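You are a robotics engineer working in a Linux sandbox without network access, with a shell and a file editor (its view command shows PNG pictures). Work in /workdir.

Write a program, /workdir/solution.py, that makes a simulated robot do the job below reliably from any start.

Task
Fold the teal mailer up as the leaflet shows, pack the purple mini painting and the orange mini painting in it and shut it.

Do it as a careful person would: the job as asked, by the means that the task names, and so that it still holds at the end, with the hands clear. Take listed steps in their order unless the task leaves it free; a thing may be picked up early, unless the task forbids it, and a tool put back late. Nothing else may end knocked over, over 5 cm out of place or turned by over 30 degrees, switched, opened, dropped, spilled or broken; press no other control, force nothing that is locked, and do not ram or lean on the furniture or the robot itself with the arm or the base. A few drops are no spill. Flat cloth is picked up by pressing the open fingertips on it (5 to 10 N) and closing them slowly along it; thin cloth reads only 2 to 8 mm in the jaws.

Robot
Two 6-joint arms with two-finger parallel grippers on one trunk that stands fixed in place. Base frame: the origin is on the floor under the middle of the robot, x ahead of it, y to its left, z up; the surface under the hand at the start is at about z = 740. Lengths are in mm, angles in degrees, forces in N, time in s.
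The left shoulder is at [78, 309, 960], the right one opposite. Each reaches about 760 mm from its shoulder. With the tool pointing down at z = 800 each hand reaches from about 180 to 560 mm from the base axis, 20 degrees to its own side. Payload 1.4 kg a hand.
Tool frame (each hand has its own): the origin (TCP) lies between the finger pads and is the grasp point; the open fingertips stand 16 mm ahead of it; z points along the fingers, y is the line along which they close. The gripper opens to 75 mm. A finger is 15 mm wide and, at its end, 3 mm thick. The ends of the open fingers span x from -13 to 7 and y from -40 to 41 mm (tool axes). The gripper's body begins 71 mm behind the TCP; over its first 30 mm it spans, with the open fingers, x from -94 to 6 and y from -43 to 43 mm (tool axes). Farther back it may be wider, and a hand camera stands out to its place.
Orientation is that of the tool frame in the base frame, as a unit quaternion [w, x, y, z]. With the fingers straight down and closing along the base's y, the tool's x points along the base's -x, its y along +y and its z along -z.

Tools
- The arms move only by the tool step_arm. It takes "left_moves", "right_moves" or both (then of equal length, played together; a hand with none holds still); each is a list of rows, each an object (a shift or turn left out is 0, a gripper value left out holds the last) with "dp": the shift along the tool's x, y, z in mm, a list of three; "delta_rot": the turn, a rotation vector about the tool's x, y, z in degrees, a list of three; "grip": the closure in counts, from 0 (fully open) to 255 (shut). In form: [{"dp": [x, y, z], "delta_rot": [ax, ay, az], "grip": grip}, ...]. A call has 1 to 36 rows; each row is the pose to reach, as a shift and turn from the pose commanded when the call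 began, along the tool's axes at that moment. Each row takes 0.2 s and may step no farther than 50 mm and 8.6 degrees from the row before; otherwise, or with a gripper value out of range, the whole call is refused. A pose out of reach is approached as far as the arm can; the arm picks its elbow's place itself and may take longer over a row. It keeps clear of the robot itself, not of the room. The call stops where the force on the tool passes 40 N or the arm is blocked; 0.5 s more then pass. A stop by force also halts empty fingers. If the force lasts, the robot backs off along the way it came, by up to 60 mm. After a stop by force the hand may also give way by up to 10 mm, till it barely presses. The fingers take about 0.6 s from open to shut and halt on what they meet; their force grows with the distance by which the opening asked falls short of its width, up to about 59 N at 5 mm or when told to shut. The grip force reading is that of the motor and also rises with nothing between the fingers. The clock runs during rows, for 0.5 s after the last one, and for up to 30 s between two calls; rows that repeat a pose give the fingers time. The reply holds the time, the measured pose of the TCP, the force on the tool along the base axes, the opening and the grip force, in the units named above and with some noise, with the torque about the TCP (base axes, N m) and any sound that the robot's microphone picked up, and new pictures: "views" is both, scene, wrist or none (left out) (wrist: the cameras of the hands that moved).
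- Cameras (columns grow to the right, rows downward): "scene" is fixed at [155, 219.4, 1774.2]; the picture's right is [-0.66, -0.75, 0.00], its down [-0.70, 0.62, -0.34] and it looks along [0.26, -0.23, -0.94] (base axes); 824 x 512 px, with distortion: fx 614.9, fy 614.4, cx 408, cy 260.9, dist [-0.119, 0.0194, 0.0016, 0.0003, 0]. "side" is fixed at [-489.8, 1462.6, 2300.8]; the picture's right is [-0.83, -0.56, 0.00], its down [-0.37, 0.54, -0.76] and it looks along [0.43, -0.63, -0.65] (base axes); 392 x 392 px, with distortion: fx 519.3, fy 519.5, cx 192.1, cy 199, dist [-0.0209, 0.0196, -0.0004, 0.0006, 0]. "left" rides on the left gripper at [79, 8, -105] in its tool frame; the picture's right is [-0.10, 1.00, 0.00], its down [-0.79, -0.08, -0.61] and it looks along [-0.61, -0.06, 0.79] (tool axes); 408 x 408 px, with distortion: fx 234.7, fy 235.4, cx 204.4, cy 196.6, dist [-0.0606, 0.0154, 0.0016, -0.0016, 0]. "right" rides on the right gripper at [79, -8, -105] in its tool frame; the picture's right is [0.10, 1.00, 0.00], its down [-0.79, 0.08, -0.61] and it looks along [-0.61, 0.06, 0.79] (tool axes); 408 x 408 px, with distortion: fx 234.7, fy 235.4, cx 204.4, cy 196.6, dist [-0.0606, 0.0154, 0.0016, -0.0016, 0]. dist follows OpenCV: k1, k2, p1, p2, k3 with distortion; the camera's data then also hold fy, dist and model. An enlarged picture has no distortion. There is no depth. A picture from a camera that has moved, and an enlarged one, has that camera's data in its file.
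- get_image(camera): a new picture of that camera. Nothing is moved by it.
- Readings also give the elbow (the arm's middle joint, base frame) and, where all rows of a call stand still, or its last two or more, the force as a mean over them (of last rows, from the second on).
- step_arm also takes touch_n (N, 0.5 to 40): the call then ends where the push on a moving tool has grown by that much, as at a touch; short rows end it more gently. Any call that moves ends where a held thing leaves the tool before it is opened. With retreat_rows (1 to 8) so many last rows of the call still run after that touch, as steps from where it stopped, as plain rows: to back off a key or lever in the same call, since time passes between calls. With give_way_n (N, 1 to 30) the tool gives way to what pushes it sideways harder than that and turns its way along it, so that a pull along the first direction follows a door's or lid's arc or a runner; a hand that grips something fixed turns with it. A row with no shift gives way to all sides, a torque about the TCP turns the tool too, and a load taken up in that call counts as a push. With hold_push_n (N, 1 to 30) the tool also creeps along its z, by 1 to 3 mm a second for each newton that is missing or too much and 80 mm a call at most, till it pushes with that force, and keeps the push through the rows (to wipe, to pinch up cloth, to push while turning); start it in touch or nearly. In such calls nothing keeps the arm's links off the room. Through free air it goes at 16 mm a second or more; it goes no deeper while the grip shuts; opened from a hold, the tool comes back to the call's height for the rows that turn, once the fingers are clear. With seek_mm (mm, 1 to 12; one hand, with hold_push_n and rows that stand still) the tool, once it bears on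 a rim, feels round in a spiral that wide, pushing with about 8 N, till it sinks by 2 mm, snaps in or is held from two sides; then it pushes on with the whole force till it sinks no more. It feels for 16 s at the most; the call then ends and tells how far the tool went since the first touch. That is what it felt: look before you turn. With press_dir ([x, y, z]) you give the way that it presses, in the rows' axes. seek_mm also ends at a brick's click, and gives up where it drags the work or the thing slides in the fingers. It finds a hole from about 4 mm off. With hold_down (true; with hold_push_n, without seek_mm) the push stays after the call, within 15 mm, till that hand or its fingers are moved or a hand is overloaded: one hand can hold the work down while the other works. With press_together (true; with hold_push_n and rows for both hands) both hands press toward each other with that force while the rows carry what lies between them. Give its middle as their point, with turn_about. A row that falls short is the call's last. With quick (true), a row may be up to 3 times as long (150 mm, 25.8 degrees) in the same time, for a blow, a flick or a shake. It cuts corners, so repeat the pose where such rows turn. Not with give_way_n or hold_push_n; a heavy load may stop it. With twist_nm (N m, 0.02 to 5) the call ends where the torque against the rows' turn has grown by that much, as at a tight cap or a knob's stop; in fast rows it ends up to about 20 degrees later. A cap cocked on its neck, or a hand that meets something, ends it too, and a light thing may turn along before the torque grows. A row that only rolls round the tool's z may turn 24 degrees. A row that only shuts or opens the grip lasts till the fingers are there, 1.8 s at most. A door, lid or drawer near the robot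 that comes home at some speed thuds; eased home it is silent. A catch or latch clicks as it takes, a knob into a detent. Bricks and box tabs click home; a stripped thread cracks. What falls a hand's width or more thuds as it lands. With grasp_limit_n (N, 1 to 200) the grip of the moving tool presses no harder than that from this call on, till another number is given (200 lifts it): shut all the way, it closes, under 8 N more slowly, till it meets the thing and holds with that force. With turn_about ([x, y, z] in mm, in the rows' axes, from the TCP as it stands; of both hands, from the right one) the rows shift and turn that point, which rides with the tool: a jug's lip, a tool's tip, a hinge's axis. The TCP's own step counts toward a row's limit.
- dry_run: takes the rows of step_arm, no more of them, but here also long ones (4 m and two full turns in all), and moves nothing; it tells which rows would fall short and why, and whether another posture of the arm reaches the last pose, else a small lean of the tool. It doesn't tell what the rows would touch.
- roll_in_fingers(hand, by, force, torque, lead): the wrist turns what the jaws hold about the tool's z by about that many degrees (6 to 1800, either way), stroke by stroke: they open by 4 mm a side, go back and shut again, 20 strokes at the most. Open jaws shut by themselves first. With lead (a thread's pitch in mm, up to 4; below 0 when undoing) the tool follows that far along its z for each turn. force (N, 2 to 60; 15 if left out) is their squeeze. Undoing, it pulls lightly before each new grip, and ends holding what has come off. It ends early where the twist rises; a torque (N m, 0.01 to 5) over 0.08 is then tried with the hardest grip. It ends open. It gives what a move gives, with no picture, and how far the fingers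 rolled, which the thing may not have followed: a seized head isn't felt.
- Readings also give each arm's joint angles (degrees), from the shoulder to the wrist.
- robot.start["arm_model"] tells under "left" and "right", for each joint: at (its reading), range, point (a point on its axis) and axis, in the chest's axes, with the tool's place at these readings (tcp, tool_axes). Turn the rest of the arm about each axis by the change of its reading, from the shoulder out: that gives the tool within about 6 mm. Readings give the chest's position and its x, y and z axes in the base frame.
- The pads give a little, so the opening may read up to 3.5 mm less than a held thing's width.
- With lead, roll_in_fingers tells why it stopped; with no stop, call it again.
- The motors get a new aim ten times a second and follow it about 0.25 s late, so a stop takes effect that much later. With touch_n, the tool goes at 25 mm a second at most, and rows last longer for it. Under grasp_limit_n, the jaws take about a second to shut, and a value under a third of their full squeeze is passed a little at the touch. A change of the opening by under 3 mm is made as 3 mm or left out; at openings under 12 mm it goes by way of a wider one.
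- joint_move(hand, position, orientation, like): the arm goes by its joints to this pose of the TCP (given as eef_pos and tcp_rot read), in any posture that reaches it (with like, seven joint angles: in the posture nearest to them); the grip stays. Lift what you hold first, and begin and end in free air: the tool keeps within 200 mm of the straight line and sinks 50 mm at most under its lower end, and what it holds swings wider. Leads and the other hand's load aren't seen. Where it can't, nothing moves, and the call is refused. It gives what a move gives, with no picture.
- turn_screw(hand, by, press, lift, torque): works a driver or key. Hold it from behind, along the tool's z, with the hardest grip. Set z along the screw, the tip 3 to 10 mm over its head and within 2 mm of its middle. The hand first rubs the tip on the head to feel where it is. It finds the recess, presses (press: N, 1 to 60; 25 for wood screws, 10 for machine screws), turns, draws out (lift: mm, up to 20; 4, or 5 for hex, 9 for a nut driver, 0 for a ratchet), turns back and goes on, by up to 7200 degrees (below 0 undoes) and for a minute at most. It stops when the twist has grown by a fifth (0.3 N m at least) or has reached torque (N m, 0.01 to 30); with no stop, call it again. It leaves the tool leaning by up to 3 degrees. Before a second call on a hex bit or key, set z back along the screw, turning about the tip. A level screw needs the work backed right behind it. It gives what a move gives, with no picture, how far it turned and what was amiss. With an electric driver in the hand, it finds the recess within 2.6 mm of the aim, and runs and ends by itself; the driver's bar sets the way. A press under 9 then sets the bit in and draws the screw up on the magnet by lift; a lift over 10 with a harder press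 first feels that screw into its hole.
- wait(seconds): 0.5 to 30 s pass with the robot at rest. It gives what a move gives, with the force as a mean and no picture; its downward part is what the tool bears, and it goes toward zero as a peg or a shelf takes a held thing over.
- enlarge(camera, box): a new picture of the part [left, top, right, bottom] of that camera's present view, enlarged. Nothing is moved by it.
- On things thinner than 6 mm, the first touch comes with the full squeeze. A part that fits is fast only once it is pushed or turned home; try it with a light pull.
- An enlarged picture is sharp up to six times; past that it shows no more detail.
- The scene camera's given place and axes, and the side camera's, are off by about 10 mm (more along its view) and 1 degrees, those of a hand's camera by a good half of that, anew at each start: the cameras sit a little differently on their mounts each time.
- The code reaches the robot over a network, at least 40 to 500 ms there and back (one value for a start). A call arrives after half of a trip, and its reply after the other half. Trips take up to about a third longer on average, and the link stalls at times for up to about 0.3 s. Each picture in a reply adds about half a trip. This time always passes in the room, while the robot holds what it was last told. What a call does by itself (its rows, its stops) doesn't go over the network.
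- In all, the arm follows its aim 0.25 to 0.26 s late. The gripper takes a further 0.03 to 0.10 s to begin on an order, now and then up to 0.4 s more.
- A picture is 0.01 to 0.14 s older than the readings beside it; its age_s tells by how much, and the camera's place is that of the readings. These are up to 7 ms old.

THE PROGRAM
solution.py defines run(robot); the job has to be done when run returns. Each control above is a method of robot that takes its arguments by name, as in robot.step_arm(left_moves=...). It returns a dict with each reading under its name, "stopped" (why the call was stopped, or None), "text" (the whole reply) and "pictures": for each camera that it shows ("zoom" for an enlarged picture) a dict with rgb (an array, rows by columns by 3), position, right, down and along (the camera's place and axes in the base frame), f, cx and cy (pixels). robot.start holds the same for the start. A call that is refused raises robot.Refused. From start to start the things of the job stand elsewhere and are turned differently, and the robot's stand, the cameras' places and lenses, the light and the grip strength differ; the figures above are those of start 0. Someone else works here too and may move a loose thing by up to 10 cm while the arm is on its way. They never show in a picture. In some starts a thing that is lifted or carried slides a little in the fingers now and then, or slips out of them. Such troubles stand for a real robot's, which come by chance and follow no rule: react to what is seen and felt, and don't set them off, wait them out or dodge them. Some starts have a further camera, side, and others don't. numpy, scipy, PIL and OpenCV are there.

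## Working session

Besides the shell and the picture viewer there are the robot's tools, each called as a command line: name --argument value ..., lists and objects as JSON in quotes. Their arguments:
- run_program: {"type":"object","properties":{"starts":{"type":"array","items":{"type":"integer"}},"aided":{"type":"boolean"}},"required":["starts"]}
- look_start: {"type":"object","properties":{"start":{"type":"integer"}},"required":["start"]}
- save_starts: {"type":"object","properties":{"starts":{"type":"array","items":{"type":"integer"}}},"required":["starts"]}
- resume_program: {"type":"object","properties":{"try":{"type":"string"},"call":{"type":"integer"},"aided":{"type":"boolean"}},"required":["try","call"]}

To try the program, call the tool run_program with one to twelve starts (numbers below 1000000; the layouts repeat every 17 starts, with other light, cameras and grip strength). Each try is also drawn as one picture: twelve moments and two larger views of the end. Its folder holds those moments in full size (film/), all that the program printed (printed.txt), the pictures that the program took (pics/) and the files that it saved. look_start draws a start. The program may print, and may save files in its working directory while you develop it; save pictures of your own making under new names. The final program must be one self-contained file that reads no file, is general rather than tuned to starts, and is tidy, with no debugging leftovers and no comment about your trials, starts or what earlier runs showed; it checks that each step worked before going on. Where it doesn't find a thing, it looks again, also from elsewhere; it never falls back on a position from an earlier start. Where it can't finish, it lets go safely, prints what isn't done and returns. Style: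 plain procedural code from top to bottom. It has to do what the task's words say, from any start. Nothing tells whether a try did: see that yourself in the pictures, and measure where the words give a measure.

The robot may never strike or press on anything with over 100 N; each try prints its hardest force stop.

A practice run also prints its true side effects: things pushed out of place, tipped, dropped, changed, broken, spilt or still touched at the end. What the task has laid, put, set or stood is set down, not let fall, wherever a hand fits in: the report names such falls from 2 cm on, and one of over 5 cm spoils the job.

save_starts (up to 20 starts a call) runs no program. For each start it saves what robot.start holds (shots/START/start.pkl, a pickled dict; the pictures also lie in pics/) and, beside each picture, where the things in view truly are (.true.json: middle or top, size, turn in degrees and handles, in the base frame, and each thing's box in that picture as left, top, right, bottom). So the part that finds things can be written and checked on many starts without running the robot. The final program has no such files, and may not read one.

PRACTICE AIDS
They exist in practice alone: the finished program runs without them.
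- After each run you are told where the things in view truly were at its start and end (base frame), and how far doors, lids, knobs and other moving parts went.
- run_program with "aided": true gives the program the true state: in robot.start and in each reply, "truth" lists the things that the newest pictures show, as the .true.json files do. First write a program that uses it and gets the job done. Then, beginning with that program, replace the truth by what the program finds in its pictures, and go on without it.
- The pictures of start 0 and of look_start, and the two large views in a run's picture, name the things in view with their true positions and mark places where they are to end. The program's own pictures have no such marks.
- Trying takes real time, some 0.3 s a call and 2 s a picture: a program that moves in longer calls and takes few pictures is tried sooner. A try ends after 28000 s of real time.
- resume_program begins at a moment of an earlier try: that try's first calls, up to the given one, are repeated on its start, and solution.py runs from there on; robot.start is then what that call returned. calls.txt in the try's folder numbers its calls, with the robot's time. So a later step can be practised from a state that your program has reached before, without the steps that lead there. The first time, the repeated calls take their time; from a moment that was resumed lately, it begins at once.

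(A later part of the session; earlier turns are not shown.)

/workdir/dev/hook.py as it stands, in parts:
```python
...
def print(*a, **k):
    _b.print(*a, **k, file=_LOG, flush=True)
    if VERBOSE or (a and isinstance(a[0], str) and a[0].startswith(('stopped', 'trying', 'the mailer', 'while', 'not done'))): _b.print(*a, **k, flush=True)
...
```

```bash
cd /workdir; cat > solution.py <<'EOF'
def run(robot):
    print(robot.start["text"])
EOF
sed -n 308,340p dev/src/20_arm*; cat dev/src/90_main*
```

```text
    tcp = waypoint["point"] - waypoint["axes"] @ waypoint["tip"]
    _, _, spindles, joints = arm_pose(hand, arm_joints(hand, tcp, waypoint["axes"])[0])
    balls = np.vstack([(FINGER_BALLS + (0, width / 2, 0, 0)) * (1, side, 1, 1) for side in (1, -1)] + [BODY_BALLS])
    links = np.vstack([np.linspace(joints[4], joints[3], 3), np.linspace(joints[3], joints[2], 8),
                       joints[4] + 64 * spindles[4]])
    return np.vstack([tcp + balls[:, :3] @ waypoint["axes"].T, links]), np.r_[balls[:, 3], np.full(len(links), 44)]


def arm_gap(own, other):
    """The room between two arms' balls, beyond the berth that the robot keeps."""
    return (cdist(own[0], other[0]) - 1.6 * (own[1][:, None] + other[1])).min()


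def card_gap(hand, waypoint):
    """How far a hand stays from the mailer, once that has begun to stand up."""
    centres, radii = hand_balls(hand, waypoint, waypoint["width"])
    return (cdist(centres, mailer_points()).min(1) - radii).min()


def route(hand, start, goal):
    """The shortest of a few ways that keeps clear of the mailer, the table and the other arm, and what room it lacks."""
    card = cKDTree(mailer_points())
    other = hand_balls(OTHER[hand], here(OTHER[hand]), opening(OTHER[hand]))
    widths = {opening(hand), opening(hand) if goal["width"] is None else goal["width"]}

    def room(waypoint):
        gaps = [(5 * margin(hand, waypoint) + 10, (card.query(centres)[0] - radii).min(), (centres[:, 2] - radii).min() - TABLE,
                 arm_gap((centres, radii), other))
                for centres, radii in (hand_balls(hand, waypoint, width) for width in widths)]
        return np.min(gaps, 0)

    def lack(path, needed):
        return max(0, (needed - vec(*map(room, path))).max())
# ---------------------------------------------------------------- the job
#
# Each step looks, does what is still missing and looks again, till it sees its work done.

def begin(robot):
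    S.update({"robot": robot, "reply": robot.start, "clicks": 0, "folds": {}, "locked": set(), "packed": [],
              "scene error": np.zeros(6)})
    for hand in SIDE:
        S[hand] = dict(zero=np.zeros(6), mount=np.zeros(6), tip=TIP)
        take_over(hand)


def survey():
    """Find the blank, calibrate the arms and cameras on it, and measure the table."""
    for _ in range(3):
        find_blank()
        cameras = calibrate()
        if cameras:
            break
    else:
        raise Trouble("the arms could not be calibrated")
    left, right, scene = overviews()
    fitted, _, agree, _ = fit_camera(scene, S["place"])
    if agree > 60:
        shift = (fitted["position"] - scene["position"]) @ scene["axes"]
        S["scene error"] = np.r_[rotvec(scene["axes"].T @ fitted["axes"]), shift]
    measure_table(cameras + [left, right, shifted(scene, S["scene error"])])


def work_place():
    """Where the folding begins: front wall to the robot, and the lid clear of the far things."""
    table = S["table"]
    x = np.clip(max(min(350, table["far"] - 295), table["near"] + 80), 292, 375)
    return vec(x, max(-335, table["right"] + 80) + 355, -90)


def folding_place():
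    """Where both arms reach their sides of the box."""
    return vec(366, 20, -90)


def attempt(step, *arguments):
    """Do a step; if it goes wrong, free the hands and begin it again."""
    for _ in range(3):
        try:
            return step(*arguments)
        except Trouble as trouble:
            print("trying again, as", trouble)
            free_hands()
    return step(*arguments)


def lay_out():
    slide_blank(work_place())


def raise_back_wall():
    """Get the back wall off the table: first its ear, then the wall by the ear, then by a finger under it."""
    for _ in range(8):
        look("right", "back", "right back ear")
        if fold("back") > 36:
            return
        if fold("back") > 12:
            stand_back_wall()
        elif fold("right back ear") > 11:
            start_back_wall()
        else:
            lift_back_ear()
    raise Trouble("the back wall would not come up")


def raise_front_wall():
    """Pinch the front wall up and crease it."""
    for _ in range(7):
        look("right", "front", "back", "right back ear")
        if fold("front") > 73:
            return
        shift_mailer(vec(max(407, S["table"]["near"] + 120), work_place()[1], -65), leeway=30)
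        if fold("front") > 14:
            crease_front_wall()
        else:
            start_front_wall()
    raise Trouble("the front wall would not come up")


def finish_back_wall():
    """Crease the back wall till it stays upright."""
    for _ in range(4):
        look("right", "back", "right back ear")
        if fold("back") > 72:
            return
        shift_mailer(folding_place())
        crease_back_wall()
    raise Trouble("the back wall would not stay up")


def turn_ears_in(hand):
    """Crease both ears of one side while the other hand holds the mailer down."""
    ears = {end: "%s %s ear" % (hand, end) for end in ("back", "front")}
    for _ in range(4):
        look(hand, "front", "back", *ears.values())
        ends = [end for end, name in ears.items() if fold(name) < 68]
        if not ends:
            return
        shift_mailer(folding_place())
        hold_side(OTHER[hand], (0, -20))
        for end in ends:
            fold_ear(hand, end)
        let_up(OTHER[hand])
    raise Trouble("the %s ears would not stay in" % hand)


def lock_side(hand):
    """Roll one side over its ears till its tabs have clicked and it is seen to stand."""
    outer = hand + " outer"
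    for _ in range(5):
        look(hand, *([] if S["locked"] else ["front", "back"]), *([outer] if outer in S["folds"] else []))
        rolled = fold(hand + " inner") > 45
        if fold(outer) > 70 or (rolled and not sticks_out(hand)):
            S["folds"].update(side_folds(90, 180, hand))
            if S["clicks"]:
                S["locked"].add(hand)
                S["clicks"] = 0
                return
        elif rolled:
            S["folds"].update(side_folds(fold(outer), 107, hand))
            S["locked"].discard(hand)
            S["clicks"] = 0
        shift_mailer(folding_place())
        if not S["locked"] and min(fold("front"), fold("back")) < 77 and fold(outer) <= 70:
            right_walls()
            look(hand, "front", "back")
        roll_side(hand)
    raise Trouble("the %s side would not lock" % hand)


def pack_painting(colour):
    """Turn the box to the right arm and lay a painting in it."""
    look("right")
    for _ in range(6):
        shift_mailer(packing_place(), ["right"])
        if pack(colour):
            S["packed"].append(colour)
            return
    raise Trouble("the %s painting did not get into the box" % colour)


def turn_right_wing_in():
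    """Crease the right wing and the flap while the left hand holds the lid."""
    for _ in range(4):
        look("right", "lid", "flap", "right wing")
        if fold("right wing") > 77 and fold("flap") > 50:
            return
        shift_mailer(folding_place(), ["right"])
        clamp("left", on_panel("lid", S["folds"], 62, 190, 20, 44, hand="left"), 85, 40)
        bear_down("left", 12)
        if fold("right wing") <= 77:
            crease("right", "right wing", wing_pusher("right"), 162, 92, 5.5)
        if fold("flap") <= 50:
            crease("right", "flap", flap_pusher, 112, 63, 6)
        let_go("left", 85)
    raise Trouble("the lid's right wing and flap would not stay in")


def turn_left_wing_in():
    """Crease the left wing while the right hand holds the front wall."""
    for _ in range(4):
        look("left", "lid", "left wing")
        if fold("left wing") > 77:
            return
        shift_mailer(folding_place(), ["right"])
        park("left")
        clamp("right", pose("right", (30, -57, 44), 0, 46, -180, 32), 45, 40)
        bear_down("right", 14)
        crease("left", "left wing", wing_pusher("left"), 163, 92, 5.5)
        let_go("right", 10, 45)
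    raise Trouble("the lid's left wing would not stay in")


def close_lid():
    """Swing the lid down, press it home, and see that it stays there with its flap inside."""
    pressed = False
    for _ in range(5):
        look("right", "lid")
        if fold("lid") > 72:
            if shows_card(photo("right"), [(x, -70, 30) for x in range(-40, 41, 10)]):
                raise Trouble("the flap is outside the front wall")
            if pressed and fold("lid") > 82:
                return
            pressed = press_lid("right")
        else:
            pressed = False
            locate("right", ["flap"])
            if fold("lid") < 15:
                shift_mailer(folding_place(), ["right"], leeway=25)
            shut_lid("left")
    raise Trouble("the lid would not shut")


STEPS = [
    ("finding the mailer", survey),
    ("laying the purple painting aside", set_aside, "purple"),
    ("laying the orange painting aside", set_aside, "orange"),
    ("laying the blank out", lay_out),
    ("lifting the back wall", raise_back_wall),
    ("folding the front wall up", raise_front_wall),
    ("folding the back wall up", finish_back_wall),
    ("folding the right ears in", turn_ears_in, "right"),
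    ("folding the left ears in", turn_ears_in, "left"),
    ("locking the right side", lock_side, "right"),
    ("locking the left side", lock_side, "left"),
    ("packing the purple painting", pack_painting, "purple"),
    ("packing the orange painting", pack_painting, "orange"),
    ("folding the right wing and the flap in", turn_right_wing_in),
    ("folding the left wing in", turn_left_wing_in),
    ("shutting the lid", close_lid),
    ("taking the hands away", park, "left", "right"),
]


def run(robot):
    begin(robot)
    for index, (_, step, *arguments) in enumerate(STEPS):
        try:
            attempt(step, *arguments)
        except Trouble as trouble:
            print("stopped, as", trouble)
            print("not done:", "; ".join(entry[0] for entry in STEPS[index:]))
            free_hands()
            return
    print("the mailer is folded, packed and shut")
```

resume_program --try "109_start124" --call 70

```text
start 124: the program ran to its end; ended at 108 s after 0 calls; force stops 0; side effects: none; picture: runs/111_start124/film.png
truly, at the start (base frame, mm): teal mailer middle [280.0, 42.0, 741.0], turned -84.0 degrees; purple mini painting middle [244.0, -334.0, 749.0], turned 78.0 degrees; teal mailer inside top [284.0, 42.0, 743.0], turned -84.0 degrees; orange mini painting middle [521.0, -201.0, 749.0], turned 18.0 degrees; teal mailer back wall middle [368.0, 51.0, 741.0], turned to -0.0 degrees (shut 90.0, open 0.0); teal mailer left back ear middle [355.0, 160.0, 741.0], turned to 0.0 degrees (shut 90.0, open 0.0); teal mailer left outer wall middle [267.0, 161.0, 741.0], turned to -0.0 degrees (shut 90.0, open 0.0); teal mailer right inner wall middle [301.0, -146.0, 741.0], turned to 0.0 degrees (shut 90.0,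 open 0.0); teal mailer left wall top middle [264.0, 196.0, 741.0], turned to 0.0 degrees (shut 90.0, open 0.0); teal mailer lid middle [454.0, 60.0, 741.0], turned to -0.0 degrees (shut 90.0, open 0.0); teal mailer left lid wing middle [443.0, 160.0, 741.0], turned to 0.0 degrees (shut 90.0, open 0.0); teal mailer right wall top middle [297.0, -112.0, 741.0], turned to 0.0 degrees (shut 90.0, open 0.0); teal mailer front wall middle [193.0, 32.0, 741.0], turned to 0.0 degrees (shut 90.0, open 0.0); teal mailer right back ear middle [378.0, -58.0, 741.0], turned to 0.0 degrees (shut 90.0, open 0.0); teal mailer left inner wall middle [260.0, 230.0, 741.0], turned to 0.0 degrees (shut 90.0, open 0.0); teal mailer left front ear middle [182.0, 142.0, 741.0], turned to -0.0 degrees (shut 90.0, open 0.0)
truly, at the end (base frame, mm): teal mailer middle [280.0, 42.0, 741.0], turned -84.0 degrees; purple mini painting middle [244.0, -334.0, 749.0], turned 78.0 degrees; teal mailer inside top [284.0, 42.0, 743.0], turned -84.0 degrees; orange mini painting middle [521.0, -201.0, 749.0], turned 18.0 degrees; teal mailer right inner wall middle [301.0, -146.0, 741.0], turned to 0.0 degrees (shut 90.0, open 0.0); teal mailer left inner wall middle [260.0, 230.0, 741.0], turned to 0.0 degrees (shut 90.0, open 0.0); teal mailer right wall top middle [297.0, -112.0, 741.0], turned to 0.0 degrees (shut 90.0, open 0.0); teal mailer left wall top middle [264.0, 196.0, 741.0], turned to 0.0 degrees (shut 90.0, open 0.0); teal mailer right front ear middle [206.0, -77.0, 741.0], turned to -0.0 degrees (shut 90.0, open 0.0); teal mailer right outer wall middle [293.0, -78.0, 741.0], turned to -0.0 degrees (shut 90.0, open 0.0); teal mailer left outer wall middle [267.0, 161.0, 741.0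], turned to -0.0 degrees (shut 90.0, open 0.0); teal mailer left back ear middle [355.0, 160.0, 741.0], turned to 0.0 degrees (shut 90.0, open 0.0); teal mailer left front ear middle [182.0, 142.0, 741.0], turned to -0.0 degrees (shut 90.0, open 0.0); teal mailer left lid wing middle [443.0, 160.0, 741.0], turned to 0.0 degrees (shut 90.0, open 0.0); teal mailer right back ear middle [378.0, -58.0, 741.0], turned to 0.0 degrees (shut 90.0, open 0.0); teal mailer back wall middle [368.0, 51.0, 741.0], turned to -0.0 degrees (shut 90.0, open 0.0)
truly, parts that move: teal mailer back wall turns from 90 (shut) to 0 (open) degrees: -0 at the start, -0 to -0 on the way, -0 at the end; teal mailer left back ear turns from 90 (shut) to 0 (open) degrees: 0 at the start, 0 to 0 on the way, 0 at the end; teal mailer left outer wall turns from 90 (shut) to 0 (open) degrees: -0 at the start, -0 to -0 on the way, -0 at the end; teal mailer right inner wall turns from 90 (shut) to 0 (open) degrees: 0 at the start, 0 to 0 on the way, 0 at the end; teal mailer left wall top turns from 90 (shut) to 0 (open) degrees: 0 at the start, 0 to 0 on the way, 0 at the end; teal mailer lid turns from 90 (shut) to 0 (open) degrees: -0 at the start, -0 to -0 on the way, -0 at the end; teal mailer left lid wing turns from 90 (shut) to 0 (open) degrees: 0 at the start, 0 to 0 on the way, 0 at the end; teal mailer right wall top turns from 90 (shut) to 0 (open) degrees: 0 at the start, 0 to 0 on the way, 0 at the end
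clock: 108.2
left_eef_pos: [301.7, 316.3, 977.9]
left_tcp_rot: [0.067, 0.225, 0.972, -0.023]
left_contact_force: [0.9, 0.6, 1.1]
left_ft_torque: [-0.01, 0.06, -0.01]
left_opening: 75.0
left_grip_force: 0.0
left_joint angles: [-2.2, -4.3, 0.0, 108.4, 69.2, 85.5, -27.9]
left_elbow: [60.0, 300.0, 1223.1]
right_eef_pos: [207.0, -328.3, 843.0]
right_tcp_rot: [-0.04, -0.052, 0.998, -0.015]
right_contact_force: [2.8, 0.6, -0.3]
right_ft_torque: [0.04, -0.05, 0.07]
right_opening: 68.0
right_grip_force: 0.0
right_joint angles: [-5.1, -3.6, 0.0, 142.4, 45.6, 92.3, -10.9]
right_elbow: [63.0, -299.9, 1223.0]
right hand out of reach, approached as far as the arm can: row 19 (row 19: the arm would meet the robot's body; short by 2.0 mm and 3.0 degrees)
right joints allow a turn about the tool's z of: [0.0, -60.0]
chest position: [-0.1, -0.0, 959.9]
chest axes: [[1.0, 0.0, 0.0], [0.0, 1.0, 0.0], [0.0, 0.0, 1.0]]
```

```bash
cd /workdir; cp dev/final_b.py solution.py; md5sum solution.py
```

```text
be604a4350ad0f81ee3a984ff35a9eed  solution.py
```

```bash
cd /workdir/dev; cat src/60_fold*
```

```text
# ---------------------------------------------------------------- folding
#
# Every move below is written for the right hand on the mailer's right side;
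# for the left hand it is mirrored. A pusher gives the waypoint at which a
# fingertip holds a panel at an angle with a force.

def sided(hand, x, y, z):
    """A direction of the mailer's frame, mirrored for the left hand."""
    return along(-SIDE[hand] * x, y, z)


def pose(hand, point, bearing, lean, roll, width=SHUT, push=(0, 0, 0), tip=TIP):
    """A waypoint whose wrist leans toward a bearing (0 is outward, 90 toward the lid).

    At roll 0 the hand's camera is on the upper side, at -90 on the side of lesser bearings.
    """
    toward = sided(hand, cos(bearing), sin(bearing), 0)
    axes = tool_axes(leaning(toward, lean), np.cross(UP, toward)) @ rot(-SIDE[hand] * roll * UP)
    return way(at(0, 0, 0) + sided(hand, *point), axes, width, sided(hand, *push), tip)


def wait(seconds):
    call("wait", seconds=seconds)


def carried(waypoint, place):
    """The waypoint as it would be if the mailer stood at another place."""
    turn = rot((place[2] - S["place"][2]) * UP)
    return dict(waypoint, point=vec(*place[:2], TABLE) + turn @ (waypoint["point"] - at(0, 0, 0)), axes=turn @ waypoint["axes"])


def go_home(hand, width):
    """Go where the hand's camera sees the whole mailer from the side."""
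    place = vec(*S["place"][:2], np.clip(S["place"][2], -90, -60))
    lookouts = [pose(hand, (185, y, 165), -15, 15, 155, width) for y in range(-int(np.clip(place[0] - 295, 45, 70)), -150, -15)]
    travel(hand, first_fit(hand, [carried(lookout, place) for lookout in lookouts]))


def look(hand, *loose):
    """Measure the mailer's place and the named folds afresh; the front wall is seen between the open fingers."""
    park(OTHER[hand])
    go_home(hand, OPEN if "front" in loose else SHUT)
    locate(hand, loose)
    SEEN(loose)


def pinch_up(hand, crease, edge, outward, angle, sense, hold=6):
    """Start a fold on a flat panel; returns about the angle at which it is left standing.

    One fingertip presses beside the crease while the other closes on the panel's edge;
    the hand then rolls about the crease. sense is 1 if the tool's y is to point outward.
    """
    width = np.linalg.norm(vec(*edge) - vec(*crease)) + 1.5
    line = unit(sided(hand, *(vec(*edge) - vec(*crease)), 0))
    hinge = np.cross(sided(hand, *outward, 0), UP)
    sense *= -SIDE[hand]
    slip = np.zeros(3)

    def grip(turn, jaws, press, share=0.0, height=0.0, out=0.0):
        """The outer fingertip bears a share of the press."""
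        tilt = np.interp(turn, (10, 34), (0, 8))
        axes = rot(hinge * turn) @ tool_axes(-UP, sense * line) @ rot([0, -tilt, 0])
        offset = vec(0, sense * share * width, 0)
        point = at(0, 0, 3 + height) + sided(hand, *edge, 0) + (out - width) * line + slip + axes @ offset
        return way(point, axes, jaws, -press * UP, vec(5, -sense * width / 2, 16) + offset)

    travel(hand, grip(-5, width, 0, 1, 55, 6))
    locate(hand)
    move({hand: [grip(-5, width, 0, 1, 9, 6)]})
    settle(hand)
    against = grip(-5, width, 2, 1, 2, -2)
    move({hand: [grip(-5, width, 0, 1, 3, 6), grip(-5, width, 2, 1, 2, 6), against]}, step=2.5)
    catch_up({hand: against["point"]}, (1, 1, 0))
    slip += (true_tip(hand) - grip(-5, width, 2, 1)["point"]) * (1, 1, 0)
    move({hand: [grip(-2, width, 3, .6), grip(-2, width, 20, .4)]}, step=3, turn=1)
    move({hand: [grip(-2, width - 12, 20, .4)]}, grasp_limit_n=8)
    move({hand: [grip(-.5, width - 12, 20)]}, turn=.2)
    rep(hand)
    turns = [turn for turn in range(2, angle + 1, 2) if margin(hand, grip(turn, width, 20)) > 0]
    if not turns:
        raise Trouble("the %s hand can't roll about the crease" % hand)
    move({hand: [grip(turn, width - 12, 20) for turn in turns]}, turn=2, grasp_limit_n=11)
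    caught = opening(hand) > width - 11
    wait(hold if caught else .5)
    DBG('pinch', hand)
    move({hand: [grip(turn, width - 12, 20) for turn in turns[len(turns) // 2:][::-1]]})
    last = turns[len(turns) // 2]
    move({hand: [grip(last, width + 6, 10), grip(last, width + 6, 0, height=3)]}, grasp_limit_n=200)
    move({hand: [backed(here(hand), 45)]}, step=10)
    return .4 * turns[-1] if caught else 0


def first_fit(hand, options):
    """The first waypoint that the arm reaches with ease, else the one that it reaches best."""
    def ease(waypoint):
        return min(margin(hand, waypoint), margin(hand, raised(waypoint, 30)), 5)

    return max(options, key=ease)


def hold_down(hand, waypoint):
    """Pin the card to the table with the shut fingers."""
    travel(hand, raised(waypoint, 45))
    move({hand: [raised(waypoint, 8)]})
    settle(hand)
    move({hand: [raised(waypoint, 0), waypoint]}, step=3)


def let_up(hand, height=45):
    move({hand: [here(hand, push=-UP), here(hand, 8 * UP)]}, step=4)
    move({hand: [here(hand, (height - 8) * UP)]})


def behind(name, folds, x, y, force):
    """Point just behind a folded panel, given on the flat blank, and a push on the panel there."""
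    axes, shift = panel_frames(np.zeros(3), folds)[name]
    return axes @ vec(x, y, HALF - 5) + shift - TABLE * UP, force * axes[:, 2]


def hold_side(hand, ys):
    """Pin a side wall that still lies flat."""
    hold_down(hand, first_fit(hand, [pose(hand, (146, y, 3), 0, 30, -90, push=(0, 0, -19)) for y in ys]))


def spatula(hand, point, bearing, lean, roll, push=(0, 0, 0), width=OPEN):
    """A waypoint for the tip of the lower finger of an open hand."""
    waypoint = pose(hand, point, bearing, lean, roll, width, push)
    return dict(waypoint, tip=vec(2, -np.sign(waypoint["axes"][2, 1]) * (width / 2 + 1.5), 16))


def back_lifter(angle, force=0.0, x=73):
    point, push = behind("back", {"back": angle}, x, np.interp(angle, (20, 60), (98, 104)), force)
    point[2] = max(point[2], 5)
    bearing, lean, roll = (np.interp(angle, (25, 50, 98), values) for values in (
        (-10, -10, 0), (66, 72, 72), (-90, -105, -145)))
    return spatula("right", point, bearing, lean, roll, push - (.15 * force, 0, 0))


def lift_back_ear():
    S["folds"]["right back ear"] = pinch_up("right", (85, 82), (137.6, 82), (1, 0), 40, -1)


def softness(hand):
    """Matrix of how many mm the tool's tip gives way for each N."""
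    arm = S[hand]
    torques = lever_arms(hand, arm_joints(hand, *arm["pose"])[0], arm["tip"])
    return 1000 * np.radians(torques.T @ (torques * (1 / STIFFNESS + FLEX)[:, None]))


def sweep(hand, pusher, angles, most=8, slack=5):
    """Push a panel round its crease, as hard as it takes for the fingertip to keep to its arc.

    The fingertip may stick to the card within slack of its place before it is dragged along.
    """
    force, drag = 1.0, np.zeros(3)
    for angle in angles:
        for _ in range(3):
            waypoint = pusher(angle, 0)
            normal = unit(pusher(angle, 1)["push"] - waypoint["push"])
            drag -= normal * (normal @ drag)
            drag *= min(1 - slack / 15, (1 + .6 * force) / (np.linalg.norm(drag) + 1e-6))
            move({hand: [dict(waypoint, push=waypoint["push"] + force * normal + drag)]}, step=6)
            lag = waypoint["point"] - true_tip(hand)
            behind_by = lag @ normal
            aside = lag - behind_by * normal
            lag -= aside * min(1, slack / (np.linalg.norm(aside) + 1e-6))
            more = .7 * np.linalg.solve(softness(hand) + np.eye(3), lag)
            force, drag = np.clip(force + more @ normal, 0, most), drag + more
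            DBG2(angle, force, hand)
            if behind_by < 5 or force == most:
                break
        if behind_by > 25:
            raise Trouble("a panel would not give way")


def on_panel(name, folds, x, y, slant, width, push=(0, 0, 0), hand="right"):
    """A waypoint that has a panel between the jaws at a point of the flat blank, the wrist toward a bearing."""
    axes, shift = panel_frames(S["place"], folds)[name]
    back = axes @ vec(-SIDE[hand] * cos(slant), sin(slant), 0)
    return way(axes @ vec(-SIDE[hand] * x, y, HALF) + shift, tool_axes(-back, -SIDE[hand] * axes[:, 2]), width, push)


def start_back_wall():
    """Take the back wall by its ear and bend it off the table."""
    def grip(angle, width, x=100, ear=32, down=0):
        return on_panel("right back ear", {"back": angle, "right back ear": ear}, x, 92, 10, width, -down * UP)

    entry = spatula("right", (150, 90, 5), 5, 60, -90, width=40)
    travel("right", raised(entry, 70))
    move({"right": [entry]})
    settle("right")
    move({"right": [spatula("right", (103, 91, 6), 10, 60, -90, width=40)]}, step=6)
    move({"right": [grip(0, width) for width in (30, 20, 10, 3)]}, step=3)
    move({"right": [grip(0, SHUT)]}, dwell=3, grasp_limit_n=GRIP)
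    DBG('grip', 'right')
    move({"right": [grip(angle, SHUT, down=min(3, angle / 8)) for angle in range(5, 56, 5)]}, turn=3)
    wait(6)
    DBG('held', 'right')
    move({"right": [grip(angle, SHUT, down=(angle - 25) / 10) for angle in range(50, 24, -5)]})
    move({"right": [grip(25, 24)]}, dwell=2, grasp_limit_n=200)
    move({"right": [grip(25, 24, x=170)]})
    S["folds"].update({"back": 24, "right back ear": 14})
    DBG('rest')


def stand_back_wall():
    """Lift the back wall by a finger slid under it."""
    hold_down("left", pose("left", (24, -10, 3), -25, 25, 150, push=(0, 0, -19)))
    first = max(5, S["folds"]["back"] - 12)
    travel("right", raised(back_lifter(first, x=160), 70))
    move({"right": [back_lifter(first, x=160)]})
    settle("right")
    move({"right": [back_lifter(first)]}, step=6)
    DBG('in', 'right')
    sweep("right", back_lifter, np.linspace(first + 14, 100, 10))
    wait(6)
    DBG('held', 'right', 'left')
    move({"right": [back_lifter(angle) for angle in range(90, 44, -5)]}, step=8)
    move({"right": [here("right", along(90, 0, 10))]})
    let_up("left")
    S["folds"]["back"] = 55
    DBG('rest')


def back_pusher(angle, force=0.0, out=0):
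    """Pushes high up, on the lid and its wing, where little force does it."""
    x, radius, bearing, lean = (np.interp(angle, (50, 75, 100, 125, 145), values) for values in (
        (104, 102, 88, 66, 58), (98, 112, 118, 114, 106), (0, 6, 15, 20, 20), (70, 68, 60, 45, 35)))
    point, push = behind("back", {"back": angle}, x + out, 56.5 + radius, force)
    return pose("right", point, bearing, lean, -90, push=push)


def front_pusher(angle, force=0.0, out=0):
    """Comes in aslant and clear of the table, into which the finger would dig if it were driven straight ahead."""
    radius, lean = (np.interp(angle, (8, 36, 85, 143), values) for values in ((50, 52, 49, 47), (56, 57, 56, 48)))
    point, push = behind("front", {"front": angle}, 52, -56.5 - radius, force)
    return spatula("right", (point[0] - out, point[1] - out, max(point[2], 7)), -45, lean, 108, push)


def start_front_wall():
    S["folds"]["front"] = pinch_up("right", (72, -56.5), (72, -119.3), (0, -1), 50, 1, hold=10)


def crease_front_wall():
    """Bend the front wall far over by a finger slid under its edge, well clear of the ear: bent, that would block it."""
    hold_down("left", pose("left", (0, 32, 3), 0, 42, -165, push=(0, -2, -15)))
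    first = max(0, S["folds"]["front"] - 14)
    entry = front_pusher(first, out=21)
    travel("right", raised(entry, 60))
    move({"right": [entry]}, step=12)
    settle("right")
    move({"right": [front_pusher(first)]}, step=4)
    catch_up({"right": front_pusher(first)["point"]}, (1, 1, 0), 12)
    DBG('in', 'right')
    sweep("right", front_pusher, np.linspace(first + 14, 146, 15))
    wait(8)
    DBG('held', 'right', 'left')
    move({"right": [front_pusher(angle) for angle in range(140, 69, -5)]}, step=8)
    move({"right": [here("right", along(25, -5, 50))]})
    let_up("left")
    S["folds"]["front"] = 82
    DBG('rest')


def crease_back_wall():
    """Bend the back wall far over, so that it springs back to upright."""
    hold_side("left", range(-40, 41, 20))
    first = max(30, int(S["folds"]["back"]) - 10)
    travel("right", raised(back_pusher(first, out=50), 40))
    move({"right": [back_pusher(first, out=50), back_pusher(first)]}, step=10)
    DBG('in', 'right')
    sweep("right", back_pusher, np.linspace(first + 15, 144, 11), most=2)
    wait(8)
    DBG('held', 'right', 'left')
    move({"right": [back_pusher(angle) for angle in range(140, 74, -5)]}, step=12)
    move({"right": [here("right", along(70, 0, 20))]})
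    let_up("left")
    S["folds"]["back"] = 84
    DBG('rest')


def ear_pusher(hand, end):
    name = "right %s ear" % end
    slants = {"back": ((15, 12, 0, -15, -30, -45), (58,) * 6, (-76,) * 6),
              "front": ((-62, -50, -30, -18, -12, 0), (30, 36, 44, 46, 46, 46), (-82, -70, -60, -60, -58, -42))}[end]

    def pusher(angle, force=0.0):
        folds = {end: S["folds"][end] + 6 * cos(angle), name: angle}
        point, push = behind(name, folds, np.interp(angle, (0, 45), (128, 125)), 84 if end == "back" else -84, force)
        return pose(hand, point, *(np.interp(angle, (0, 45, 75, 100, 125, 155), values) for values in slants), push=push)

    return pusher


def fold_ear(hand, end):
    """Bend an ear far into the box, so that it springs back to the side's line."""
    name, pusher = "%s %s ear" % (hand, end), ear_pusher(hand, end)
    first = S["folds"].get(name, 0) - 14
    travel(hand, backed(pusher(first), 20))
    move({hand: [pusher(first)]}, step=10)
    sweep(hand, pusher, np.linspace(first + 24, 158, 9), most=2.5)
    wait(4)
    move({hand: [pusher(angle) for angle in range(150, 69, -10)]}, step=12)
    move({hand: [backed(here(hand), 40)]})
    S["folds"].update({name: 90, end: min(S["folds"][end], 66)})
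    DBG('rest')


def side_folds(outer, over, hand="right"):
    """Folds of a side whose inner wall is turned by an angle against its outer wall."""
    top = np.interp(over, (20, 60, 180), (0, 22, 90))
    return {hand + " outer": outer, hand + " top": top, hand + " inner": over - top}


def straddling(hand, lean, tilt):
    """Orientation that closes across a side wall, the wrist leaning outward and tilted toward the front."""
    wrist = sided(hand, sin(lean) * cos(tilt), -sin(tilt), cos(lean) * cos(tilt))
    return tool_axes(-wrist, SIDE[hand] * sided(hand, cos(lean), 0, -sin(lean)))


def side_roller(hand, backing=96):
    """The upper fingertip lifts a side and turns it over; the lower one then backs the outer wall, at X = backing."""
    def pusher(angle, force=0.0):
        outer, over = (np.interp(angle, (0, 20, 42, 68, 94, 120, 146, 166, 271), values) for values in (
            (0, 0, 12, 30, 50, 70, 88, 91, 91), (0, 20, 30, 38, 44, 50, 58, 75, 180)))
        x, y = np.interp(angle, (120, 166, 271), (198, 191, 202)), np.interp(angle, (42, 120, 200, 260), (0, -15, -15, -10))
        upper, push = behind("right inner", side_folds(outer, over), x, y, force)
        upper[2] = max(upper[2], 2)
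        lean = np.interp(angle, (20, 94, 146, 166, 190, 213, 236, 259), (53, 58, 54, 45, 31, 20, 10, 0))
        axes = straddling(hand, lean, np.interp(angle, (42, 146, 180), (8, 30, 33)))
        width = min(np.interp(angle, (68, 120), (SHUT, 58)), (backing - upper[0]) / cos(lean) - 3 if angle > 146 else OPEN)
        tip = vec(2, -SIDE[hand] * (width / 2 + 1.5), 16)
        return way(at(0, 0, 0) + sided(hand, *upper), axes, width, sided(hand, *push), tip)

    return pusher


def clamp(hand, waypoint, distance, squeeze=GRIP):
    """Close the jaws on a standing panel, coming from a distance along the fingers."""
    travel(hand, backed(waypoint, distance))
    move({hand: [waypoint]}, step=12)
    move({hand: [dict(waypoint, width=SHUT)]}, dwell=4, grasp_limit_n=squeeze)
    if opening(hand) < .8:
        raise Trouble("the %s hand missed the card" % hand)


def bear_down(hand, press):
    """Press the mailer on the table by the panel that the hand holds."""
    move({hand: [here(hand, push=-press * UP)]})


def let_go(hand, distance=50, rise=0):
    open_up(hand, 32)
    move({hand: [raised(backed(here(hand), distance), rise)]})


def front_grip(hands, places):
    """A hand (one of hands, if possible) that can follow the standing front wall to all the places, and its grip."""
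    def ease(option):
        hand, grasp = option
        parked = hand_balls(OTHER[hand], parking(OTHER[hand]), OPEN)
        waypoints = [raised(carried(grasp, place), z) for place in places for z in (0, 40)]
        room = min(min(margin(hand, w), 8 + arm_gap(hand_balls(hand, w, 40), parked) / 2) for w in waypoints)
        return room if hand in hands else min(room, 1)

    axes, shift = panel_frames(S["place"], {"front": np.clip(fold("front"), 76, 87)})["front"]
    return max(((hand, way(axes @ vec(-28 * sense, -98, HALF) + shift, tool_axes(axes[:, 1], sense * axes[:, 2]), 40))
                for hand in SIDE for sense in (1, -1)), key=ease)


def shift_mailer(goal, hands=SIDE, leeway=8):
    """Slide the mailer to a place by its front wall, or by the back wall's ear while the front wall is down."""
    for _ in range(5):
        x, y, turn = S["place"] - goal
        if -8 < x < leeway and abs(y) < 22 and abs(wrap(turn)) < 5:
            return
        places = np.linspace(S["place"], vec(*goal[:2], S["place"][2] + wrap(goal[2] - S["place"][2])), 6)
        if fold("front") > 64 or fold("back") > 64 or fold("right back ear") > 45:
            hand, grasp = front_grip(hands, places)
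        else:
            slant = np.interp(fold("back"), (36, 64), (1, 17))
            hand, grasp = "right", on_panel("right back ear", {"back": fold("back"), "right back ear": 32}, 114, 92, slant, 46)
        park(OTHER[hand])
        clamp(hand, grasp, 50)
        path = [dict(carried(grasp, place), width=SHUT, push=-UP) for place in places]
        move({hand: path}, step=8)
        catch_up({hand: path[-1]["point"]}, (1, 1, 0), 15)
        let_go(hand)
        S["place"] = places[-1]
        look(hand, *([] if locked("right") else ["front", "back"]))
    raise Trouble("the mailer could not be slid into place")


def locked(hand):
    return hand in S["locked"]


def sticks_out(hand):
    """Whether a rolled side has sprung back, as seen from above: from the side it would stand edge-on to the camera."""
    travel(hand, pose(hand, (100, -50, 150), -15, 0, 165))
    return shows_card(photo(hand), [(-SIDE[hand] * 104, y, 0) for y in range(-30, 31, 10)])


def right_walls():
    """Set the end walls upright again, after folding their ears has leant them outward."""
    hand, grasp = front_grip(["left"], [S["place"]])
    if hand != "left":
        raise Trouble("the left hand can't reach the front wall")
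    park("right")
    clamp("left", grasp, 45)
    turn, hinge = rot(along(-1, 0, 0) * (90 - np.clip(fold("front"), 76, 87))), at(0, -56.5, HALF)
    move({"left": [way(hinge + turn @ (grasp["point"] - hinge), turn @ grasp["axes"], SHUT, -8 * UP)]})
    S["folds"]["front"] = 88
    travel("right", back_pusher(50, out=50))
    move({"right": [back_pusher(50), back_pusher(75, .4), back_pusher(98, .8)]}, step=9, dwell=3)
    DBG('held', 'right')
    move({"right": [back_pusher(76), back_pusher(76, out=60)]}, step=12)
    let_go("left")
    S["folds"].update(front=81, back=81)


def lid_holder(hand, back, width, press=0.0, tipped=0.0):
    """A waypoint that holds the lid by an upper corner, the box tipped toward this hand."""
    turn, edge = rot(np.cross(UP, sided(hand, 1, 0, 0)) * tipped), at(0, 0, 0) + sided(hand, 88, 0, 0)
    folds = {"back": min(back, 90), "lid": max(back - 90, 0)}
    level = on_panel("lid", folds, 60, 208, 20, width, -press * UP, hand)
    return dict(level, point=edge + turn @ (level["point"] - edge), axes=turn @ level["axes"])


def hold_lid(hand):
    """Hold the box by its lid, leaning back so far that a side can pass the lid's wing."""
    clamp(hand, lid_holder(hand, fold("back"), 50), 85, 30)
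    move({hand: [lid_holder(hand, 86, SHUT, 3)]}, step=5)
    S["folds"]["back"] = 86


def side_grip(hand, x, lean, width, press=0.0):
    """A waypoint with a rolled side between the jaws, low down."""
    return way(at(0, 0, 0) + sided(hand, x, -8, 21), straddling(hand, lean, 33), width, -press * UP)


def seat_tabs(hand):
    """Squeeze a rolled side and rock it: outward that lifts its tabs over the base, inward it drives them into their slots."""
    clicks = S["clicks"]
    move({hand: [side_grip(hand, 79, 0, 20), side_grip(hand, 81, 4, 12)]}, turn=2, grasp_limit_n=25)
    for lean, force in ((8, 25), (13, 32), (17, 40)):
        move({hand: [side_grip(hand, 83, lean, SHUT)]}, turn=2, dwell=3, grasp_limit_n=force)
        move({hand: [side_grip(hand, 85, -3, SHUT)]}, turn=2, dwell=1)
        rep(hand)
        if opening(hand) < 11:
            break
    truth('squeezed')
    for _ in range(3):
        for lean in (-15, -22):
            if S["clicks"] < clicks + 2:
                move({hand: [side_grip(hand, 83 - .35 * lean, lean, SHUT, 9)]}, turn=2, dwell=2, grasp_limit_n=40)
                DBG('rocked', hand)
        if S["clicks"] >= clicks + 2:
            break
        move({hand: [side_grip(hand, 86, -12, 18, 2), side_grip(hand, 85, -6, 15), side_grip(hand, 85, 0, 12)]}, turn=2)
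        move({hand: [side_grip(hand, 85, 0, SHUT)]}, dwell=3)
    move({hand: [side_grip(hand, 85, 0, SHUT)]}, turn=3, dwell=1)


def press_side(hand):
    """Let go of a side and press on its top, which sets its tabs deeper."""
    wall = true_tip(hand)
    top = way(wall + sided(hand, 0, -10, TABLE + 67 - wall[2]), straddling(hand, 0, 26), SHUT)
    force = next((force for force in (19, 16, 13) if margin(hand, dict(top, push=-force * UP)) > .5), 10)
    open_up(hand, 24)
    move({hand: [dict(raised(top, 14), width=24)]}, step=10)
    move({hand: [raised(top, 6)]}, dwell=2)
    settle(hand)
    move({hand: [top, dict(top, push=-5 * UP)]}, step=3, dwell=1)
    if true_tip(hand)[2] > TABLE + 60:
        move({hand: [dict(top, push=-force * UP)]}, dwell=2)
    DBG('pressed %d' % force, hand)
    let_up(hand)


def raise_side(hand):
    """Tip the box by its lid to get a finger under a side, and lift that till its inner wall has passed the wing."""
    holder, roller = OTHER[hand], side_roller(hand)

    def low(x, z):
        return dict(roller(0), point=at(0, 0, 0) + sided(hand, x, 0, z))

    travel(hand, low(240, 40))
    hold_lid(holder)
    move({hand: [low(238, 6)], holder: [lid_holder(holder, 86, SHUT, 0, 7)]}, step=8, turn=2)
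    settle(hand)
    DBG('tipped', holder)
    move({hand: [low(203, 5)]}, step=6)
    move({hand: [roller(34, .5)], holder: [lid_holder(holder, 86, SHUT, 1)]}, step=5, turn=2)
    move({holder: [lid_holder(holder, 86, SHUT, 6)]})
    S["folds"].update(side_folds(15, 20, hand))
    sweep(hand, roller, np.linspace(46, 152, 10), most=6, slack=0)
    DBG('passed', hand)


def side_lifter(hand, angle, out=0):
    """The lower fingertip is under a side's outer wall, and the jaws have room for its bent inner wall."""
    lean, tilt, width = (np.interp(angle, (0, 30, 50, 88), values) for values in (
        (54, 62, 60, 52), (14, 20, 26, 30), (OPEN, OPEN, OPEN, 52)))
    point = sided(hand, 90 + 50 * cos(angle) + out, -12, max(5, 50 * sin(angle)))
    return way(at(0, 0, 0) + point, straddling(hand, lean, tilt), width, tip=vec(2, SIDE[hand] * (width / 2 + 1.5), 16))


def raise_sprung_side(hand):
    """Stand a side up again that was rolled and has sprung back."""
    holder, first = OTHER[hand], max(0, fold(hand + " outer") - 22)
    travel(hand, raised(side_lifter(hand, first, 55), 25))
    hold_lid(holder)
    move({hand: [side_lifter(hand, first, 45)], holder: [lid_holder(holder, 86, SHUT, 6)]}, step=8)
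    settle(hand)
    move({hand: [side_lifter(hand, angle) for angle in np.linspace(first, 88, 12)]}, step=6)
    DBG('lifted', hand)


def roll_side(hand):
    """Raise a side, roll its inner wall over the ears and lock its tabs in the base, from whatever state it is in."""
    holder, clicks = OTHER[hand], S["clicks"]
    rolled, sprung = fold(hand + " outer") > 75, fold(hand + " inner") > 45
    roller = side_roller(hand, 91 if sprung else 96)
    if rolled:
        entry = side_grip(hand, 76, 0, 40)
        travel(hand, dict(entry, point=entry["point"] + sided(hand, 0, -10, 65)))
        hold_lid(holder)
        move({hand: [entry], holder: [lid_holder(holder, 86, SHUT, 6)]}, step=6)
        DBG('entered', hand)
    elif sprung:
        raise_sprung_side(hand)
    else:
        raise_side(hand)
    move({holder: [lid_holder(holder, 90 if locked(holder) else 94, SHUT, 6)]}, step=5)
    if not rolled:
        sweep(hand, roller, np.linspace(164, 200, 4), most=5, slack=0)
        S["folds"].update(side_folds(50, 107, hand))
        sweep(hand, roller, np.linspace(212, 259, 5), most=5, slack=0)
        DBG('rolled', hand)
    try:
        seat_tabs(hand)
        press_side(hand)
    finally:
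        if S["clicks"] > clicks:
            S["locked"].add(hand)
            S["folds"].update(side_folds(90, 180, hand), front=88, back=90)
    let_go(holder, 85)
    DBG('rest')
```

```bash
cd /workdir/dev; cat src/70_lid*; cat mk.py; cat x2.py
```

```text
# ---------------------------------------------------------------- packing

OVER_WALLS = 100  # height of the fingertips that carry a painting into the box


def packing_place():
    """Where the box stands with its lid alongside the right arm, clear of the wrist."""
    x = np.clip(S["table"]["near"] + 112, 375, 410)
    return vec(x, 20, np.degrees(np.arctan2(320, x - 60)) - 174)


def over_box(x, y, z, width=SHUT, press=0.0):
    return way(at(x, y, z), tool_axes(-UP, along(0, -1, 0)), width, -press * UP)


def round_the_lid():
    """Waypoints from where the right hand is, behind the lid and round its wing, to over the box."""
    path = [over_box(*point) for point in ((270, 110, 50), (250, 20, 90), (230, -8, OVER_WALLS), (14, -2, OVER_WALLS))]
    return route("right", here("right"), path[0])[1] + path[1:]


def packed_place(name, colour):
    """Where a camera sees a painting lie on those in the box (x, y, turn in the mailer's frame), or None."""
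    seen = see_painting(photo(name), colour, 2 * HALF + len(S["packed"]) * PAINTING[2])
    if not seen:
        return None
    x, y, _ = rot([0, 0, -S["place"][2]]) @ (vec(*seen[0][:2], TABLE) - at(0, 0, 0))
    turn = wrap(2 * (seen[0][2] - S["place"][2])) / 2
    NOTE('  packed_place', name, vec(x, y, turn, seen[1]))
    corners = (CORNERS @ rot([0, 0, turn]).T)[:, :2] + (x, y)
    return (x, y, turn) if seen[1] < 8 and (abs(corners) < (88, 62)).all() else None


def pack(colour):
    """Lay a painting in the box, on any that is there; True if it is then seen to lie within the walls."""
    rest = 2 * HALF + len(S["packed"]) * PAINTING[2] + 5

    def set_down(x):
        move({"right": [over_box(x, -2, rest + 3), over_box(x, -2, rest, press=2)]}, step=7)
        open_up("right", 59)
        move({"right": [here("right", (88 - rest) * UP)]}, step=10)

    park("right")
    if not packed_place("scene", colour):
        if not take_painting(colour, level=True):
            set_aside(colour)
            look("right")
            return False
        move({"right": [here("right", 20 * UP)]})
    move({"right": round_the_lid()}, step=24)
    if holds_painting():
        settle("right")
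        set_down(14)
    else:
        move({"right": [over_box(14, -2, 88, 59)]}, dwell=3, grasp_limit_n=200)
    place = packed_place("right", colour)
    if place and abs(place[0]) > 10 and abs(place[1]) < 9 and abs(place[2]) < 5:
        # Off the middle it would be in a wing's way.
        grasp = over_box(14 + max(place[0], 0), place[1], rest, 62)
        move({"right": [raised(grasp, 25)]}, step=10)
        settle("right")
        move({"right": [grasp]}, step=7)
        move({"right": [dict(grasp, width=SHUT)]}, dwell=4, grasp_limit_n=GRIP)
        move({"right": [here("right", 3 * UP)]})
        set_down(14 + max(-place[0], 0))
        place = packed_place("right", colour)
    move({"right": [over_box(230, -8, OVER_WALLS, 59)]}, step=30)
    DBG('packed')
    before = S["place"]
    look("right")
    return place is not None and np.linalg.norm(wrap(S["place"] - before)) < 20


# ---------------------------------------------------------------- the lid

def wing_pusher(hand):
    def pusher(angle, force=0.0):
        point, push = behind("right wing", {"back": 90, "right wing": angle}, 121, 176, force)
        return pose(hand, point, 10 - .425 * max(angle, 0), np.interp(angle, (0, 28), (64, 72)), -120, push=push)

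    return pusher


def flap_pusher(angle, force=0.0):
    point, push = behind("flap", {"back": 90, "flap": angle}, 25, 272, force)
    slants = (np.interp(angle, (0, 25, 80), values) for values in ((9, 14, 15), (73, 68, 50), (-110, -120, -120)))
    return pose("right", point, *slants, push=push)


def crease(hand, name, pusher, over, rest, most):
    """Bend a panel so far that it springs back to about where it belongs."""
    first = fold(name) - 14
    travel(hand, backed(pusher(first), 20))
    move({hand: [pusher(first)]}, step=12)
    sweep(hand, pusher, np.arange(over, first + 16, -14)[::-1], most)
    wait(4)
    DBG('held', hand)
    move({hand: [pusher(angle) for angle in range(over - 5, rest - 25, -10)]}, step=12)
    move({hand: [backed(here(hand), 60)]})
    S["folds"][name] = rest
    DBG('rest')


def astride(hand, lid, flap=119, spare=0, force=0.0, ahead=0):
    """One fingertip is on the lid and the other holds the flap in; ahead slides the first to the lid's edge."""
    lean = np.interp(lid, (0, 30, 55, 67, 90), (6, 22, 35, 40, 32))
    folds, jaw = {"back": 90, "lid": lid, "flap": flap}, vec(0, cos(lean), sin(lean))
    on_flap, (edge, normal) = behind("flap", folds, 8, 263.5, 1)[0], behind("lid", folds, 8, 219, 1)
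    width = (edge - on_flap) @ normal / (jaw @ normal) + spare
    point = ahead * edge + (1 - ahead) * (on_flap + width * jaw)
    axes = tool_axes(-sided(hand, sin(20), -sin(lean) * cos(20), cos(lean) * cos(20)), SIDE[hand] * along(*jaw))
    spring = np.interp(flap, (70, 119), (0, 1)) * np.interp(lid, (20, 54, 69), (2.2, .6, 0))
    push = force * normal + spring * vec(0, sin(lid), -cos(lid))
    return way(at(0, 0, 0) + sided(hand, *point), axes, width - 3, sided(hand, *push), vec(2, SIDE[hand] * width / 2, 16))


def shut_lid(hand):
    """Swing the lid down with its flap held in till the flap is behind the front wall."""
    holder = OTHER[hand]
    hold_down(holder, pose(holder, (86, 0, 68), 0, 30, -90, push=(0, 0, -15)))
    start, first = np.clip(fold("lid"), 0, 40), fold("flap") - 16
    travel(hand, backed(astride(hand, start, first, 24), 20))
    move({hand: [astride(hand, start, flap, 20) for flap in np.linspace(first, 118, 6)] + [astride(hand, start)]}, step=8)
    DBG('astride', hand)
    sweep(hand, lambda lid, force: astride(hand, lid, force=force), np.linspace(start + 8, 54, 6), most=6, slack=0)
    DBG('54', hand)
    sweep(hand, lambda lid, force: astride(hand, lid, force=force), (60, 66), most=6, slack=0)
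    DBG('66', hand)
    sweep(hand, lambda lid, force: astride(hand, lid, force=force, ahead=1), (69, 76, 83), most=5, slack=0)
    DBG('83', hand)
    let_up(hand, 90)
    let_up(holder)
    S["folds"].update(lid=82, flap=92)
    DBG('rest')


def press_lid(hand):
    """Press the lid home; True if it went level with the walls."""
    hold_down(hand, pose(hand, (0, -46, 68), 0, 25, -90, push=(0, 0, -12)))
    wait(2)
    DBG('pressed', hand)
    level = true_tip(hand)[2] < TABLE + 70
    let_up(hand)
    S["folds"].update(lid=90, flap=90)
    DBG('rest')
    return level


"""mk.py exp.py [run:checkpoint]"""
import sys,glob,pickle,os
os.chdir('/workdir/dev')
src=''.join(open(f).read() for f in sorted(glob.glob('src/*.py')))
if len(sys.argv)>1:
    res='None'
    if len(sys.argv)>2:
        n,name=sys.argv[2].split(':');d=glob.glob('/workdir/runs/%s*'%n.zfill(3))[0];c=pickle.load(open(d+'/ck.pkl','rb'))[name];res=repr(c);print('resume',os.path.basename(d),'call',c[0])
    src+='\nRESUME='+res+'\n'+open('hook.py').read().replace('WD_SECONDS',os.environ.get('WD','2400'))+open(sys.argv[1]).read()
else:
    import re
    src=re.sub(r'(?m)^ *(DBG|DBG2|rep|truth|SEEN|NOTE)\(.*\)\n','',src)
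    src=re.sub(r'\n+(# -{20,} )',r'\n\n\n\1',src)
compile(src,'solution.py','exec');open('../solution.py','w').write(src)
LAST = 2
_send = send
def send(rows, **o):
    try: _send(rows, **o)
    except Trouble:
        import traceback; print('  TROUBLE', [f.name + ':' + str(f.lineno) for f in traceback.extract_stack()[-6:-1]]); print(S['reply']['text'][:700])
        for h, own in rows.items(): print(h, 'zero', S[h]['zero'], 'last q', own[-1][0], arm_pose(h, own[-1][0])[0], 'beam', [round(beam_gap(h, q, 75)) for q, _ in own][-12:])
        raise
```

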